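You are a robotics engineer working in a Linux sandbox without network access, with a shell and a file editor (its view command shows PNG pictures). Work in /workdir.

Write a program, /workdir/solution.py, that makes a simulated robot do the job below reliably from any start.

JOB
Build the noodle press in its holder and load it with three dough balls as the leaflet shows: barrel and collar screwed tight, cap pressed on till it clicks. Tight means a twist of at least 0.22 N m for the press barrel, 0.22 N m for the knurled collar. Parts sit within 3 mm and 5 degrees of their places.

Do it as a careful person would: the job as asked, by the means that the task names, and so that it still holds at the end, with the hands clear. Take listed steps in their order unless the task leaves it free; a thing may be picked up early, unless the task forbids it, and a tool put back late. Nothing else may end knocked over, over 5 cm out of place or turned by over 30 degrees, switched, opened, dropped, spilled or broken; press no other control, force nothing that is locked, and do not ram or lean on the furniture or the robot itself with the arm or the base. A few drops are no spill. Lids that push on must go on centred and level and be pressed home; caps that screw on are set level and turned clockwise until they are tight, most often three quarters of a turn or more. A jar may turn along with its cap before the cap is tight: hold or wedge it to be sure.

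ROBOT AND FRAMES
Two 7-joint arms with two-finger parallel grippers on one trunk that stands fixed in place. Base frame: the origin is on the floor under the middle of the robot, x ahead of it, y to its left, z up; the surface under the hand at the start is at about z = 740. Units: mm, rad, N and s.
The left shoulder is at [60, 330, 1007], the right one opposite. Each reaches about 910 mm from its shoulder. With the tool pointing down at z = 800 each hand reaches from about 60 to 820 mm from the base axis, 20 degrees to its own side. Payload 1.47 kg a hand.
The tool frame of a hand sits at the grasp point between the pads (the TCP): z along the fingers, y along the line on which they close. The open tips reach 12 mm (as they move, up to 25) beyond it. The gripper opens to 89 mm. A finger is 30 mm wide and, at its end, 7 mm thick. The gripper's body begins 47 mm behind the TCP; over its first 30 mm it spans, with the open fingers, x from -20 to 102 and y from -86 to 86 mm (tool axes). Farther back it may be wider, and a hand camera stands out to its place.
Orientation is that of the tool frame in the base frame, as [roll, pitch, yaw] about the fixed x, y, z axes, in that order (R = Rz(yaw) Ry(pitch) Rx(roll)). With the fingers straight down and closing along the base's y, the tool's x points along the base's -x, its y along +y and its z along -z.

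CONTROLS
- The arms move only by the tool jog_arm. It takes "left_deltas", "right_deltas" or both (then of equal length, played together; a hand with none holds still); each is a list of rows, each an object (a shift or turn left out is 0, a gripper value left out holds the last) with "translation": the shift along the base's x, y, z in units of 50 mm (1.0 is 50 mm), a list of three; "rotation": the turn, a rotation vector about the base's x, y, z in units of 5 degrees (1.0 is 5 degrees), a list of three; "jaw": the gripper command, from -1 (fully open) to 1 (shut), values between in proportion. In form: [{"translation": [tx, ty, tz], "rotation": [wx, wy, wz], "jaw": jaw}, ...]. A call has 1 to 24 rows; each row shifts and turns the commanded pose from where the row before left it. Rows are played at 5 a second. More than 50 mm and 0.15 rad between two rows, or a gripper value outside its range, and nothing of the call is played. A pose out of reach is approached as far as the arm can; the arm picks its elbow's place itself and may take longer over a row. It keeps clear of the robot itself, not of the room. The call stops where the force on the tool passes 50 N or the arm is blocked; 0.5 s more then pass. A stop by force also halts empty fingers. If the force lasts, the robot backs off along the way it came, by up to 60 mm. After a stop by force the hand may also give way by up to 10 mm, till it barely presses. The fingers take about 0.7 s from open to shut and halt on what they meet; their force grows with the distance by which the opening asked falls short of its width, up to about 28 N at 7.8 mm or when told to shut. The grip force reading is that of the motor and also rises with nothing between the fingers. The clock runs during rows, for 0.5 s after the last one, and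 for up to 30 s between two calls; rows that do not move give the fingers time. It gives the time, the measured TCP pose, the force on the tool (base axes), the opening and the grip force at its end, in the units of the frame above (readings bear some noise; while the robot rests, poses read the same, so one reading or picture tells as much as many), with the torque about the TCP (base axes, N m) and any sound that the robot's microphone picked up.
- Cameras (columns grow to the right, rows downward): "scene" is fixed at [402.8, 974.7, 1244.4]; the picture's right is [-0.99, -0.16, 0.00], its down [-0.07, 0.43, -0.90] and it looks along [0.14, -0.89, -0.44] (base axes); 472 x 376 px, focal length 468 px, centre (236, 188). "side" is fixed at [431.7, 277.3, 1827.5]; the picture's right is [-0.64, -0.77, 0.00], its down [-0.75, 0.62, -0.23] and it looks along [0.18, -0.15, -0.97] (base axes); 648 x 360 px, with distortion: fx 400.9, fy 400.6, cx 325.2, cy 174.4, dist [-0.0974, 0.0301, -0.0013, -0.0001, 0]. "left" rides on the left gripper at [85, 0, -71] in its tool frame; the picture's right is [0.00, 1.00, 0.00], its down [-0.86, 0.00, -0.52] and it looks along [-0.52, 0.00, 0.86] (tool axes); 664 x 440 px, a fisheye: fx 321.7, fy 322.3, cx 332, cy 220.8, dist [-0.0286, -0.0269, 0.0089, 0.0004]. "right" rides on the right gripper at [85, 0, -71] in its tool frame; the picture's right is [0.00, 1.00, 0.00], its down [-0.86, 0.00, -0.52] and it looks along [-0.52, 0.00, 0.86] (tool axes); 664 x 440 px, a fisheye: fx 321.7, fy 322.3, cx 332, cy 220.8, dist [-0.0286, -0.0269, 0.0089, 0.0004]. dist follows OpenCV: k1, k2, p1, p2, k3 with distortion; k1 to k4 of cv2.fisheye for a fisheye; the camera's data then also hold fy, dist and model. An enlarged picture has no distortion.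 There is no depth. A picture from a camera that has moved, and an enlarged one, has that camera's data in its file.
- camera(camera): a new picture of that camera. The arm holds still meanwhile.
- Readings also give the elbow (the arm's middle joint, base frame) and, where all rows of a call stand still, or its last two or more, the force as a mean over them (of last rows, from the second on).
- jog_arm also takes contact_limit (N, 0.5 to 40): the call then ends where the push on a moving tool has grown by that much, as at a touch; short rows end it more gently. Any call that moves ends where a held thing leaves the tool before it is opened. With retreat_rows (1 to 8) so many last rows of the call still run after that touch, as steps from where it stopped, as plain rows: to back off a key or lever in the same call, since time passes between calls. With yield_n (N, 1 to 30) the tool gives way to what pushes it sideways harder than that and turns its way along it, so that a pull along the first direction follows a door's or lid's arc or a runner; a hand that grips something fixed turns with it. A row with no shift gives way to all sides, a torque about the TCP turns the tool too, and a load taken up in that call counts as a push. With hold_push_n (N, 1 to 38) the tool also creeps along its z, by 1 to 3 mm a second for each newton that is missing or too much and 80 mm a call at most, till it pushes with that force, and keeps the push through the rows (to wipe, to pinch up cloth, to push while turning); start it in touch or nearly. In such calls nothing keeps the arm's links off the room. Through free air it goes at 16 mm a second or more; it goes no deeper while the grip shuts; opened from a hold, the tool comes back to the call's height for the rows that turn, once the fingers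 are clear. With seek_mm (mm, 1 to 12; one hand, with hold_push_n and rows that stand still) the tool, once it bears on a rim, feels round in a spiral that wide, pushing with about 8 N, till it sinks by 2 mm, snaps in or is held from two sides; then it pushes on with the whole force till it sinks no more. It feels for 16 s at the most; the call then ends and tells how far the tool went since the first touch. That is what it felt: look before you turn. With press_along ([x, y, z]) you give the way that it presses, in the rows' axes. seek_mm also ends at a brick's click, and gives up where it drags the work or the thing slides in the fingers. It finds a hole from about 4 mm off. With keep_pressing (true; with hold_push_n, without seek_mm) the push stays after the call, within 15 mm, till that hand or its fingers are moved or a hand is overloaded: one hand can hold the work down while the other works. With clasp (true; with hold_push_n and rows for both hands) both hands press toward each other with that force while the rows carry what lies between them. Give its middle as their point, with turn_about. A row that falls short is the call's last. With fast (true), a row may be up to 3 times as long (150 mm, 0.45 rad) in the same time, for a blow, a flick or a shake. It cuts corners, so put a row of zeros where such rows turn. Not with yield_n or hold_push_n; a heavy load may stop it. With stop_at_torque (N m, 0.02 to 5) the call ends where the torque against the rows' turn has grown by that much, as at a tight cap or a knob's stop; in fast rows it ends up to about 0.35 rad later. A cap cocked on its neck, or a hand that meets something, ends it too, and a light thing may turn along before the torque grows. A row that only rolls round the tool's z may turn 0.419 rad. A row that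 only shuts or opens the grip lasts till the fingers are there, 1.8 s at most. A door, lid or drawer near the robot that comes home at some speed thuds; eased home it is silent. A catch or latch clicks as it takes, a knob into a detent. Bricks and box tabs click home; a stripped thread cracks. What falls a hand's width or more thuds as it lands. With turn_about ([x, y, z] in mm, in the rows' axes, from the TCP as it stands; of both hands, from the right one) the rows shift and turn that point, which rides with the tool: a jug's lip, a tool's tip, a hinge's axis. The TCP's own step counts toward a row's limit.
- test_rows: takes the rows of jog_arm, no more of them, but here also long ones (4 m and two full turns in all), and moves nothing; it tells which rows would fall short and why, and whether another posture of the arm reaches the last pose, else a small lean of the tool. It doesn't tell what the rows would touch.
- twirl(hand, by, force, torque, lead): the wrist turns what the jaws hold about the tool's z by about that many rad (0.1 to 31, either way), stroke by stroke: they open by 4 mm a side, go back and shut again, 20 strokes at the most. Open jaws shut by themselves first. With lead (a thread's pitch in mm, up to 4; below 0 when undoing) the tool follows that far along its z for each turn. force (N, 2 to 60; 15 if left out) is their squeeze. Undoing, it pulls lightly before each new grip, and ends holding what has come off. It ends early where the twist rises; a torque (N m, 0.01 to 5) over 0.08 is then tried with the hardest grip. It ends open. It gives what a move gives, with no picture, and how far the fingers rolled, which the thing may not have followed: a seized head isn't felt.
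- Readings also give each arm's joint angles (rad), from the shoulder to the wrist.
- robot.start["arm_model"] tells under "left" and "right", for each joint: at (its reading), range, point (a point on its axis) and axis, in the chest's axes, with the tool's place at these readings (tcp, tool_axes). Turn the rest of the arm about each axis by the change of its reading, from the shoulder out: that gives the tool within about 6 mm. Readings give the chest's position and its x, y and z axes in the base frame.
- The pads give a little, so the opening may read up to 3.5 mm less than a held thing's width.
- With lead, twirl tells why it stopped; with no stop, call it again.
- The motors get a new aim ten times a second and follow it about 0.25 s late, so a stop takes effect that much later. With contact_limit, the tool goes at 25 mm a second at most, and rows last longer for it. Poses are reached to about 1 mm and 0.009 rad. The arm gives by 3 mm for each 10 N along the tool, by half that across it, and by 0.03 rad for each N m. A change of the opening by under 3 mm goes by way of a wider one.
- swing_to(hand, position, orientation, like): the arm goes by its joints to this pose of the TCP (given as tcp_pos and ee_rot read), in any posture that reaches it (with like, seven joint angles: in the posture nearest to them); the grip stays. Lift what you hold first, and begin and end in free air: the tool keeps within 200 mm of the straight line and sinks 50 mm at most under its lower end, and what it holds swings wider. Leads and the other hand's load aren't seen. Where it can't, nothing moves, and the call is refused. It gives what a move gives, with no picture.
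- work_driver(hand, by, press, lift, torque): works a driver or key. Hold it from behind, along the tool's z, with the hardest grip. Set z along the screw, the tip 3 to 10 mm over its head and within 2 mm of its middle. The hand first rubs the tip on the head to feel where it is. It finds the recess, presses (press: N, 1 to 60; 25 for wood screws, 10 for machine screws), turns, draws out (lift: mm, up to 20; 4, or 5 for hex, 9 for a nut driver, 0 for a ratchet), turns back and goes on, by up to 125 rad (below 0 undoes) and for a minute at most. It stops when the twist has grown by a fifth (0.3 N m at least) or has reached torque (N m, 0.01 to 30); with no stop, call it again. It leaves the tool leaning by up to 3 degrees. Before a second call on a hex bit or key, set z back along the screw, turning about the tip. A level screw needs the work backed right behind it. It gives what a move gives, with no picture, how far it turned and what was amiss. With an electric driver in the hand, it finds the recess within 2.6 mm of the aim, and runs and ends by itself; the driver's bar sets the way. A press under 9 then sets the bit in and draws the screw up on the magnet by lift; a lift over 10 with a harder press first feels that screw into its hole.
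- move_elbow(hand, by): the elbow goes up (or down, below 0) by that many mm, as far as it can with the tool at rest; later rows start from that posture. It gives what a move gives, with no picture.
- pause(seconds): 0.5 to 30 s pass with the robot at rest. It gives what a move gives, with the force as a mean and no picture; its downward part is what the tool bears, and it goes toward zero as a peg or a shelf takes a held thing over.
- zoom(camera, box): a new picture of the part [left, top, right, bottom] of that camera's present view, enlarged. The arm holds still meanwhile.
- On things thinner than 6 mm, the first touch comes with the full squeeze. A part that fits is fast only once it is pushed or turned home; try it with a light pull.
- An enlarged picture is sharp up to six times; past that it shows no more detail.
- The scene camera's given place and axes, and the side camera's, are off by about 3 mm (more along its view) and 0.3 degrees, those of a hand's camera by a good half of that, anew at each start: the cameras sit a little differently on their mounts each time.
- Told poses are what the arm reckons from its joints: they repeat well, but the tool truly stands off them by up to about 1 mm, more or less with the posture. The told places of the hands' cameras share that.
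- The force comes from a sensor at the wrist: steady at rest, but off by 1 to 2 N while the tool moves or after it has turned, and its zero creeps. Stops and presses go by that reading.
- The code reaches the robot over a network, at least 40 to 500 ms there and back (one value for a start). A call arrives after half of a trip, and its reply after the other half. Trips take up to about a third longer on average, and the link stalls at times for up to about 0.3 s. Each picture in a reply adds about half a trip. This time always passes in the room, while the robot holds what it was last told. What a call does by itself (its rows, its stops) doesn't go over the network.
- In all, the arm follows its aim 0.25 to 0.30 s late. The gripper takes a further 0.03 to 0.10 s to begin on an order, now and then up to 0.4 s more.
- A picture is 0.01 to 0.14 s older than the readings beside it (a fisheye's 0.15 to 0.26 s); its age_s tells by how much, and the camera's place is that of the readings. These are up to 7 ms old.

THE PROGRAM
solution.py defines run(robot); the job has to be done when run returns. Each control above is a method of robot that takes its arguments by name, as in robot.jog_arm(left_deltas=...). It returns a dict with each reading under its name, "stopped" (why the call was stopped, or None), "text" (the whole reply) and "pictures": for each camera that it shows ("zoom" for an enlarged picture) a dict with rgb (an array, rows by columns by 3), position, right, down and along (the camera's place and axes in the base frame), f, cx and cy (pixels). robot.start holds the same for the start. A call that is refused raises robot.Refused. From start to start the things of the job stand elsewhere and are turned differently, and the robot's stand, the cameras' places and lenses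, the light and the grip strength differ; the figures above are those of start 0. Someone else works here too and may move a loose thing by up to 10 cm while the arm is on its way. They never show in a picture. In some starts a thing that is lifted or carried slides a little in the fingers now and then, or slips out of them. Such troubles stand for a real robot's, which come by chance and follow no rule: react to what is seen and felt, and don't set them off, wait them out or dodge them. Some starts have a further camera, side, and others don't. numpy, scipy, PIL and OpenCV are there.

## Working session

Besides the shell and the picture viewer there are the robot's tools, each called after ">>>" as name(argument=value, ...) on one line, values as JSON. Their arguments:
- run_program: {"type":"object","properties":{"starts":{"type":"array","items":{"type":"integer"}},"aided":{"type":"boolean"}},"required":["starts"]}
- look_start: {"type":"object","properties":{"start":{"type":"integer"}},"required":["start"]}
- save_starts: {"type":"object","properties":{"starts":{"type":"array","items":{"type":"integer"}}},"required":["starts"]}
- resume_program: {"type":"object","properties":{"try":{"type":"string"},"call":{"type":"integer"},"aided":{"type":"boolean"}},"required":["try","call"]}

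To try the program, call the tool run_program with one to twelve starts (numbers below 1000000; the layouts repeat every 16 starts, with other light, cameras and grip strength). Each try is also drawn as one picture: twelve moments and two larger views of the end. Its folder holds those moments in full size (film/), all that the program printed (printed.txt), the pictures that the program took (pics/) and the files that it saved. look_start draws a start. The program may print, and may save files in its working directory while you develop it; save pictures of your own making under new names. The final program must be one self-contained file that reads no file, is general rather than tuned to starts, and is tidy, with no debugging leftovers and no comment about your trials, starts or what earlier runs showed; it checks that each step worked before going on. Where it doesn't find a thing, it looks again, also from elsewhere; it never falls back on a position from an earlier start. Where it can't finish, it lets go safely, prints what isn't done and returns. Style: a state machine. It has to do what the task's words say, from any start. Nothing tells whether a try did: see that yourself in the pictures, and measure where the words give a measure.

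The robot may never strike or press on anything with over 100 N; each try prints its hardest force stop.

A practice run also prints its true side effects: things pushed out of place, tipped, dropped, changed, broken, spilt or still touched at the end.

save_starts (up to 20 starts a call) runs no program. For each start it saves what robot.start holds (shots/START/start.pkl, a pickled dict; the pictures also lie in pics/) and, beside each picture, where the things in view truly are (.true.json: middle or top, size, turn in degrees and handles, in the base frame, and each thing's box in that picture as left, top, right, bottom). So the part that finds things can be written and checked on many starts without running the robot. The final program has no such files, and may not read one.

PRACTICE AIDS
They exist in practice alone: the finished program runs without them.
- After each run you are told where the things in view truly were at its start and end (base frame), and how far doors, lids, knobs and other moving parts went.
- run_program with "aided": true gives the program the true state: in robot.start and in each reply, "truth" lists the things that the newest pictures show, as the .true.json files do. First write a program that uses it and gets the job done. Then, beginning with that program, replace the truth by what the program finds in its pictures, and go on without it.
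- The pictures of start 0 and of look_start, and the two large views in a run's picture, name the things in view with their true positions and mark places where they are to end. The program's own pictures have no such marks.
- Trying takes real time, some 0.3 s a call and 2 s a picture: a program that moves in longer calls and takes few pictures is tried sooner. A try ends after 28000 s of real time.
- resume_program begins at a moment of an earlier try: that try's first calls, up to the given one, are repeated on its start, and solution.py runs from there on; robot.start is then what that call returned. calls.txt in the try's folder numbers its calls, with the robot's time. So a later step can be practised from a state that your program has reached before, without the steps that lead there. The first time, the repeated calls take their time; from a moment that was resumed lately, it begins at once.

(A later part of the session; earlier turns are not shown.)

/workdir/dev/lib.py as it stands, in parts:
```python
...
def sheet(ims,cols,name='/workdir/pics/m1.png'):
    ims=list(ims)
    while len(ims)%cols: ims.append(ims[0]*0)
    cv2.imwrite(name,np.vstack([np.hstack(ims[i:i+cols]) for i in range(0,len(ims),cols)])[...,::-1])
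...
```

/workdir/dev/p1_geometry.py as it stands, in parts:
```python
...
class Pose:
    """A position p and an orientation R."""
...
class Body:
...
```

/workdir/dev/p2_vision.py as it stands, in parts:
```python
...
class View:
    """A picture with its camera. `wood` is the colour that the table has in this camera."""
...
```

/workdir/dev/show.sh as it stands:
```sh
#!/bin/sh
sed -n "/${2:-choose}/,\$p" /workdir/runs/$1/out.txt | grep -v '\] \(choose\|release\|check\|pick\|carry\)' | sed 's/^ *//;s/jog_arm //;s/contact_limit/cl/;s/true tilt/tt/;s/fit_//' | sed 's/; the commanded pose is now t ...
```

```bash
cd /workdir/dev && ./show.sh 021_start6 "insert die$" 200 | head -14; grep 'DIE' ../runs/021_start6/out.txt | head -3 | cut -c1-150; echo; ./show.sh 021_start4 "insert die$" 200 | head -42 | grep -v 'refine'; grep -h 'level BALL' ../runs/021_start[04]/out.txt | awk '{print $1,$4,$5,$6,$7,$(NF-13),$(NF-12),$(NF-11),$(NF-10)}'
```

```text
[154 t=253 cpu=36] insert die
#53 freely DIE [648.2 116.9 791.5] tilt 7.7 yaw 89.8 e 0.77 c 0.72 err [ 2.2 -2.1  2.5] tt 180 yaw 110.0
TROUBLE it is not seen in its place
[162 t=265 cpu=36] recover die
[164 t=271 cpu=36] search die
#54 loose DIE [648.1 117.7 792.5] tilt 6.5 yaw 0.6 e 0.84 c 0.86 err [ 2.1 -1.3  3.5] tt 180 yaw 110.0
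[165 t=271 cpu=37] approach die
#55 loose DIE [635.3 140.1 747.0] tilt 0.0 yaw 0.5 e 0.71 c 0.88 err [-10.7  21.1 -42.0] tt 180 yaw 110.0
plan left cost 0.7 grasp 0.0 lean 0 twist 142 open 55 
[168 t=276 cpu=38] approach die
TROUBLE no hand can get at it
plan left cost 0.7 grasp 0.0 lean 0 twist 142 open 55 
[168 t=276 cpu=38] recover die
[170 t=282 cpu=38] search die
     #17 fit_loose DIE [ 748.0 -243.8  747.0] tilt 0.0 yaw -0.0 e 0.88 c 0.75 err [ 294.0 -610.8    0.0] true tilt 0 yaw 46.0
     #32 fit_loose DIE [ 741.4 -249.6  747.0] tilt 0.0 yaw 0.0 e 0.02 c 0.00 err [ 287.4 -616.6   -0.0] true tilt 0 yaw 46.0
     #33 fit_loose DIE [ 798.3 -407.1  747.0] tilt 0.0 yaw 0.0 e 0.59 c 0.65 err [ 344.3 -774.1   -0.0] true tilt 0 yaw 46.0

[100 t=166 cpu=26] insert die
106 {'cl': 4} [645.1, 69.7, 816.5] F [-0.4, 0.4, -0.4] w 38.0 touch
#38 freely DIE [645.4  68.9 793.7] tilt 10.4 yaw 89.7 e 0.96 c 0.72 err [ 0.4 -1.1  1.7] tt 10 yaw 113.0
TROUBLE it is not seen in its place
[110 t=180 cpu=26] recover die
[112 t=186 cpu=26] search die
#39 loose DIE [645.6  68.8 794.3] tilt 10.6 yaw -44.3 e 0.96 c 0.73 err [ 0.6 -1.2  2.3] tt 10 yaw 113.0
[113 t=186 cpu=27] approach die
#40 loose DIE [645.3  69.0 794.5] tilt 10.5 yaw -45.5 e 0.96 c 0.76 err [ 0.3 -1.0  2.5] tt 10 yaw 113.0
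plan left cost 0.8 grasp 0.0 lean 0 twist 156 open 55 
#42 freely DIE [603.8 109.9 813.0] tilt 1.4 yaw -45.0 e 0.90 c 0.69 err [-0.2 -0.1  1.0] tt 1 yaw 114.0
#43 level RING [644.5  69.1 771.5] tilt 0.0 yaw 90.1 e 0.86 c 0.74 err [-0.5 -0.9  0.5] tt 0 yaw 90.0
load [-1.6  1.3 30.0] w 37.7 twist 157
[127 t=203 cpu=29] insert die
131 {'cl': 4} [646.5, 68.8, 819.3] F [-0.8, 0.4, -0.1] w 37.7 touch
132 {'hold_push_n': 6, 'seek_mm': 3} [644.7, 69.5, 814.4] F [1.9, -0.7, 0.9] w 37.7 the left: [-1.7, 0.9, -4.8] stopped in row 3 (left hand): sank
#44 freely DIE [644.3  70.3 790.1] tilt 0.1 yaw 90.0 e 0.89 c 0.75 err [ 0.3 -0.7  1.1] tt 0 yaw 114.0
[137 t=223 cpu=29] approach seal
#45 loose SEAL [640.7 359.5 748.7] tilt 10.8 yaw 0.5 e 0.96 c 1.00 err [-0.3  1.5  0.7] tt 11 yaw 91.0
plan left cost 2.9 grasp 0.6 lean 15 twist 256 open 73 
TROUBLE it is not properly between the fingers, which are 0 mm apart
[148 t=242 cpu=30] recover seal
[150 t=247 cpu=30] search seal
#46 loose SEAL [624.2 375.6 754.5] tilt 4.2 yaw 0.0 e 0.20 c 0.33 err [10.2 11.6 12.5] tt 0 yaw 73.0
#47 loose SEAL [613.8 363.9 742.5] tilt 0.0 yaw -0.0 e 0.81 c 1.00 err [-0.2 -0.1  0.5] tt 0 yaw 73.0
[153 t=247 cpu=31] approach seal
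#48 loose SEAL [614.0 363.8 742.5] tilt 0.0 yaw -0.0 e 0.88 c 0.98 err [-0.0 -0.2  0.5] tt 0 yaw 73.0
plan left cost 1.0 grasp 0.0 lean 0 twist 176 open 73 
#50 freely SEAL [605.6 107.7 813.5] tilt 2.4 yaw -45.0 e 0.91 c 0.98 err [ 0.6 -1.3  0.5] tt 2 yaw 28.0
#51 level RING [644.5  69.6 771.5] tilt 0.0 yaw 90.0 e 0.79 c 0.76 err [ 0.5 -0.4  0.5] tt 0 yaw 90.0
load [-0.4  0.4 22.1] w 56.7 twist 157
[163 t=269 cpu=33] insert seal
169 {'cl': 4} [645.0, 70.6, 796.9] F [0.2, -0.1, 0.9] w 56.7 touch
#52 freely SEAL [645.6  69.7 777.5] tilt 0.6 yaw 90.0 e 0.87 c 0.95 err [ 0.6 -0.3  1.5] tt 0 yaw 28.0
[173 t=284 cpu=33] approach barrel
#53 loose BARREL [671.8 248.2 803.5] tilt 0.0 yaw -0.0 e 0.89 c 0.75 err [-0.2  0.2  0.5] tt 0 yaw 117.0
plan left cost 0.4 grasp 0.0 lean 0 twist 128 open 72 
#55 freely BARREL [605.1 108.3 872.6] tilt 0.4 yaw 15.1 e 0.94 c 0.82 err [ 0.1 -0.7  1.6] tt 0 yaw 129.0
#56 level RING [644.7  69.9 771.5] tilt 0.0 yaw 89.9 e 0.80 c 0.62 err [ 0.7 -0.1  0.5] tt 0 yaw 90.0
#76 [645.6 120.4 809.9] tilt 90.1 e 0.86 c
#77 [647.5 119.8 835.9] tilt e 0.45 c 0.01
#78 [645.0 120.6 861.9] tilt 90.1 e 0.68 c
#83 [637.9 124.1 809.9] tilt 90.1 e 0.22 c
#84 [641.2 122.1 835.9] tilt e 0.81 c 0.31
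#85 [644.6 120.6 861.9] tilt e 0.54 c 0.21
#90 [649.7 121.4 809.9] tilt e 0.35 c 0.00
#91 [648.2 123.0 835.9] tilt e 0.49 c 0.00
#92 [648.0 123.7 861.9] tilt 90.1 e 0.78 c
#82 [643.2 69.0 809.9] tilt e 0.91 c 0.00
#83 [645.1 68.1 835.9] tilt e 0.60 c 0.00
#84 [645.3 70.2 861.9] tilt e 0.79 c 0.00
#89 [640.1 68.9 809.9] tilt 90.0 e 0.48 c
#90 [647.8 73.1 835.9] tilt 90.0 e 0.68 c
#91 [644.9 70.7 861.9] tilt 90.0 e 0.60 c
#96 [640.7 63.0 809.9] tilt 90.0 e 0.21 c
#97 [636.9 65.5 835.9] tilt 90.0 e 0.22 c
#98 [640.3 67.9 861.9] tilt 90.0 e 0.64 c
```

```bash
cd /workdir/dev && ./show.sh 021_start0 "insert barrel" 170 | sed -n '/approach yoke/,/insert collar/p;/approach bar$/,$p' | grep -v 'plan\|twirl'
```

```text
[167 t=376 cpu=34] approach yoke
#45 loose YOKE [778.9 342.5 749.0] tilt 0.0 yaw 85.0 e 0.60 c 0.97 err [-0.1  0.5  0.0] tt 0 yaw -95.0
[175 t=398 cpu=35] set_aside yoke
178 {'cl': 3} [408.5, 266.9, 769.9] F [-0.1, -0.1, 0.8] w 32.0 touch
#46 loose YOKE [411.4 360.5 749.0] tilt 0.0 yaw 89.2 e 0.56 c 0.96 err [0.4 1.5 0.0] tt 0 yaw -91.0
[182 t=412 cpu=38] approach yoke
#47 loose YOKE [411.1 359.7 749.0] tilt 0.0 yaw 89.3 e 0.58 c 0.96 err [0.1 0.7 0.0] tt 0 yaw -91.0
#48 refine YOKE [573.6 118.9 936.6] tilt 0.5 yaw 89.7 e 0.76 c 0.93 err [-0.4 -0.1  1.6] tt 0 yaw -90.0
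#49 freely YOKE [573.6 118.9 936.7] tilt 0.5 yaw 89.7 e 0.77 c 0.93 err [-0.4 -0.1  1.7] tt 0 yaw -90.0
#50 level BARREL [646.1 120.6 842.5] tilt 0.0 yaw 90.1 e 0.75 c 0.87 err [1.1 0.6 0.5] tt 0 yaw 82.0
load [ 0.9  0.3 19.4] w 72.0 twist 112
[195 t=435 cpu=40] insert yoke
201 {'cl': 4} [647.3, 122.1, 925.3] F [0.1, 0.1, 0.0] w 72.0 touch
202 {'hold_push_n': 6, 'seek_mm': 3} [645.1, 119.4, 917.3] F [1.2, -0.3, 0.9] w 72.0 the left: [-1.9, -2.4, -8.1] stopped in row 3 (left hand): sank
203 {'cl': 4} [645.1, 119.4, 917.3] F [0.7, -0.2, 0.7] w 72.0 touch
204 {'hold_push_n': 6, 'seek_mm': 3} [645.3, 120.9, 916.7] F [-2.5, -1.6, 5.5] w 72.0 the left: [0.1, 1.2, -0.3]
205 {'cl': 4} [644.8, 120.1, 916.8] F [-1.3, -0.1, 0.6] w 72.0 touch
206 {'hold_push_n': 6, 'seek_mm': 3} [643.8, 120.7, 916.5] F [1.7, -1.6, 5.3] w 72.0 the left: [-1.4, 0.5, -0.3]
TROUBLE it stuck 26 mm above its place
[206 t=496 cpu=40] recover yoke
#51 refine YOKE [575.6 121.3 935.6] tilt 0.5 yaw 88.3 e 0.25 c 0.81 err [0.6 2.3 0.6] tt 16 yaw -90.0
#52 freely YOKE [574.9 119.0 937.1] tilt 15.8 yaw 89.6 e 0.82 c 0.83 err [-0.1  0.0  2.1] tt 16 yaw -90.0
load [ 0.4  0.2 16.0] w 72.0 twist 112
#53 refine YOKE [575.1 119.4 934.4] tilt 0.6 yaw 90.1 e 0.82 c 0.90 err [0.1 0.4 1.4] tt 1 yaw -90.0
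#54 freely YOKE [575.1 119.4 934.4] tilt 0.6 yaw 90.1 e 0.82 c 0.90 err [0.1 0.4 1.4] tt 1 yaw -90.0
#55 level BARREL [645.6 121.0 842.5] tilt 0.0 yaw 90.1 e 0.81 c 0.87 err [0.6 1.0 0.5] tt 0 yaw 82.0
load [ 0.2 -0.1 16.0] w 72.0 twist 106
[212 t=503 cpu=41] insert yoke
218 {'cl': 4} [644.9, 125.3, 921.8] F [-0.5, -0.1, -1.2] w 72.0 touch
219 {'hold_push_n': 6, 'seek_mm': 3} [643.5, 124.5, 888.1] F [3.2, -0.9, 4.5] w 72.0 the left: [-1.4, -0.8, -0.6]
220 {'cl': 4} [643.2, 124.6, 888.2] F [3.4, -0.4, 0.9] w 72.0 touch
#56 freely YOKE [644.2 119.2 881.9] tilt 2.9 yaw 91.4 e 0.83 c 0.86 err [ 0.2 -0.8  1.9] tt 0 yaw -89.0
[224 t=541 cpu=42] approach collar
#57 loose COLLAR [ 674.3 -114.6  747.0] tilt 0.0 yaw 0.0 e 0.89 c 0.98 err [-0.7  0.4  0.0] tt 0 yaw -86.0
[233 t=564 cpu=43] set_aside collar
234 {} [519.3, -95.6, 893.6] F [0.1, 0.1, 0.9] w 0.0 heard: thud stopped in row 11 (right hand): the held thing left the tool
TROUBLE the right arm stopped on its way: stopped in row 11 (right hand): the held thing left the tool
[234 t=568 cpu=45] recover collar
[237 t=572 cpu=45] search collar
#58 loose COLLAR [ 440.2 -107.6  747.0] tilt 0.0 yaw 36.9 e 0.11 c 0.00 err [-194.8    0.4   -0.0] tt 0 yaw -76.0
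#59 loose COLLAR [ 634.6 -311.7  767.5] tilt 8.9 yaw 0.1 e 0.42 c 0.53 err [  -0.4 -203.7   20.5] tt 0 yaw -76.0
#60 loose COLLAR [ 636.7 -108.3  747.0] tilt 0.0 yaw -0.0 e 0.91 c 1.00 err [ 1.7 -0.3 -0.0] tt 0 yaw -76.0
[243 t=580 cpu=47] approach collar
#61 loose COLLAR [ 634.8 -108.1  747.0] tilt 0.0 yaw -0.0 e 0.92 c 0.96 err [-0.2 -0.1  0.0] tt 0 yaw -76.0
[255 t=604 cpu=49] set_aside collar
258 {'cl': 3} [370.8, 82.0, 766.1] F [0.0, -0.4, -0.3] w 57.9 touch
#62 loose COLLAR [369.9  80.1 747.0] tilt 0.0 yaw 60.0 e 0.90 c 1.00 err [-0.1 -0.9  0.0] tt 0 yaw -16.0
[262 t=619 cpu=50] approach collar
#63 loose COLLAR [370.4  80.7 747.0] tilt 0.0 yaw 60.0 e 0.90 c 1.00 err [ 0.4 -0.3  0.0] tt 0 yaw -16.0
274 {'cl': 12} [370.5, 80.3, 792.1] F [0.1, 0.1, -0.1] w 0.0 stopped in row 6 (left hand): the held thing left the tool
TROUBLE the left hand caught on something as it drew back
[274 t=645 cpu=51] recover collar
[277 t=649 cpu=51] search collar
#64 loose COLLAR [371.2  84.5 747.0] tilt 0.0 yaw 60.3 e 0.34 c 1.00 err [-0.8  1.5  0.0] tt 0 yaw -17.0
#65 loose COLLAR [371.7  83.0 747.0] tilt 0.0 yaw 0.0 e 0.94 c 1.00 err [-0.3 -0.0  0.0] tt 0 yaw -17.0
[280 t=649 cpu=52] approach collar
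#66 loose COLLAR [372.1  82.6 747.0] tilt 0.0 yaw 0.0 e 0.94 c 1.00 err [ 0.1 -0.4  0.0] tt 0 yaw -17.0
#67 refine COLLAR [606.1 160.8 934.5] tilt 0.2 yaw -14.9 e 0.96 c 0.96 err [ 0.1 -0.2  0.5] tt 0 yaw -32.0
#68 freely COLLAR [606.1 160.8 934.5] tilt 0.2 yaw -14.9 e 0.96 c 0.96 err [ 0.1 -0.2  0.5] tt 0 yaw -32.0
#69 level BARREL [645.1 120.3 842.5] tilt 0.0 yaw 90.1 e 0.72 c 0.72 err [0.1 0.3 0.5] tt 0 yaw 83.0
load [-1.0 -0.4 23.2] w 57.3 twist 152
[293 t=670 cpu=54] insert collar
[404 t=958 cpu=66] approach bar
#98 loose BAR [ 763.9 -106.5  748.0] tilt 0.0 yaw 87.2 e 0.62 c 0.42 err [-0.1 -1.5  0.0] tt 0 yaw -93.0
#99 refine BAR [ 583.6  118.7 1006.0] tilt 0.2 yaw 90.7 e 0.50 c 0.41 err [-0.4 -2.3  5.0] tt 6 yaw -90.0
#100 freely BAR [ 584.2  120.5 1002.0] tilt 6.2 yaw 90.1 e 0.84 c 0.42 err [ 0.2 -0.5  1.0] tt 6 yaw -90.0
load [-14.3   0.3  33.2] w 52.0 twist 122
#101 refine BAR [ 584.8  119.1 1009.2] tilt 0.2 yaw 90.2 e 0.84 c 0.42 err [ 0.8 -0.9  1.2] tt 1 yaw -90.0
#102 freely BAR [ 584.7  119.1 1009.6] tilt 5.2 yaw 90.1 e 0.83 c 0.45 err [ 0.7 -0.9  1.6] tt 1 yaw -90.0
#103 freely PEG [645.9 116.9 925.8] tilt 2.9 yaw -0.1 e 0.80 c 0.22 err [ 1.9 -1.1 -3.2] tt 3 yaw 151.0
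load [-15.3   2.0  32.4] w 52.0 twist 119
[418 t=992 cpu=69] insert bar
421 {'cl': 4} [643.3, 107.4, 987.2] F [0.2, -0.2, 0.4] w 52.0 touch
422 {'hold_push_n': 6, 'seek_mm': 3} [645.8, 108.7, 986.6] F [-1.9, 0.0, 4.2] w 52.0 the right: [2.1, 1.4, -0.2]
423 {'cl': 4} [646.1, 108.6, 986.9] F [-1.4, 0.8, 1.8] w 52.0 touch
424 {'hold_push_n': 6, 'seek_mm': 3} [647.8, 105.3, 986.3] F [-2.1, 1.7, 4.7] w 52.0 the right: [1.1, -2.7, -0.6]
425 {'cl': 4} [647.4, 105.7, 986.1] F [-1.5, 0.7, 1.9] w 52.0 touch
426 {'hold_push_n': 6, 'seek_mm': 3} [646.7, 104.4, 985.7] F [-1.0, 2.2, 4.4] w 52.0 the right: [-1.1, -1.0, -0.6]
TROUBLE it stuck 3 mm above its place
[426 t=1059 cpu=70] recover bar
#104 refine BAR [ 583.4  115.4 1007.0] tilt 3.1 yaw 90.1 e 0.85 c 0.41 err [ 0.4 -0.6  1.0] tt 3 yaw -90.0
#105 freely BAR [ 584.7  117.0 1001.5] tilt 10.4 yaw 89.8 e 0.67 c 0.38 err [ 1.7  1.0 -4.5] tt 3 yaw -90.0
#106 freely PEG [645.4 117.3 926.9] tilt 2.9 yaw 0.0 e 0.85 c 0.27 err [ 1.4 -0.7 -2.1] tt 3 yaw 162.0
load [-14.2   0.3  33.2] w 52.0 twist 118
[430 t=1064 cpu=70] insert bar
436 {'cl': 4} [645.2, 107.1, 987.1] F [0.6, -0.3, 1.0] w 52.0 touch
#107 freely BAR [644.1 113.9 960.3] tilt 5.5 yaw 90.1 e 0.87 c 0.44 err [ 0.1 -2.1  1.3] tt 3 yaw -90.0
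[440 t=1087 cpu=71] approach cap
#108 loose CAP [466.8 -20.6 750.5] tilt 0.0 yaw -0.0 e 0.97 c 1.00 err [ 0.8 -0.6  0.5] tt 0 yaw -102.0
#109 refine CAP [ 605.8  151.8 1011.0] tilt 2.9 yaw 74.6 e 0.93 c 0.70 err [ 0.8 -1.2  1.0] tt 3 yaw -27.0
#110 freely CAP [ 606.0  151.5 1011.2] tilt 6.0 yaw 74.6 e 0.94 c 0.72 err [ 1.0 -1.5  1.2] tt 3 yaw -27.0
#111 freely PEG [645.3 117.2 929.8] tilt 2.9 yaw -0.1 e 0.74 c 0.79 err [ 0.3 -0.8  0.8] tt 3 yaw 162.0
load [ 0.3 -1.1 27.8] w 25.6 twist 154
[455 t=1118 cpu=75] insert cap
[461 t=1130 cpu=75] press cap
462 {'hold_push_n': 12} [644.1, 114.2, 993.1] F [-1.7, 0.0, 11.7] w 25.6 heard: snap
#112 freely CAP [642.3 116.0 978.5] tilt 3.9 yaw 90.0 e 0.97 c 0.98 err [ 0.3 -0.0  0.5] tt 3 yaw -17.0
[466 t=1137 cpu=75] square cap
#113 freely BAR [643.3 117.9 962.0] tilt 2.3 yaw 90.3 e 0.73 c 0.54 err [1.3 0.9 3.0] tt 3 yaw -90.0
[467 t=1137 cpu=76] finish bar
```

```bash
cd /workdir/dev && cat >> lib.py <<'E'
def unflat(x):
    if isinstance(x,(list,tuple)) and len(x) and isinstance(x[0],str):
        return Pose(*x[1:]) if x[0]=='Pose' else Body(globals()[x[1]],Pose(*x[2:]))
    return [unflat(y) for y in x] if isinstance(x,(list,tuple)) else x
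def loadf(run,i):
    name,n,jpg,png,v,a,k,p,ts=pickle.load(open('/workdir/runs/%s/f%03d.pkl'%(run,i),'rb'))
    w=View.__new__(View); w.rgb=cv2.imdecode(jpg,1); w.size=np.array(w.rgb.shape[1::-1]); w.uncovered=cv2.imdecode(png,0); w.pose,w.focal,w.centre,w.fisheye,w.wood=unflat(v); w.likeness={}; w.levels={}
    from types import SimpleNamespace as S
    return S(name=name,n=n,shape=globals()[n],view=w,a=unflat(a),k=k,pose=unflat(p),ts=ts)
E
cat > t14.py <<'E'
from lib import *
ims=[]
for r,i,g in [('021_start6',43,1),('021_start6',49,1),('021_start6',17,1),('021_start5',41,1),('021_start0',76,.5),('021_start0',83,.5),('021_start0',90,.5),('021_start6',53,1),('021_start4',82,.5),('021_start4',89,.5),('021_start4',96,.5),('021_start4',44,1)]:
    f=loadf(r,i); ims.append(cv2.resize((255*(f.view.rgb/255)**g).astype(np.uint8),(300,300),interpolation=cv2.INTER_AREA))
sheet(ims,4)
E
python3 t14.py
```

```text
(no output)
```

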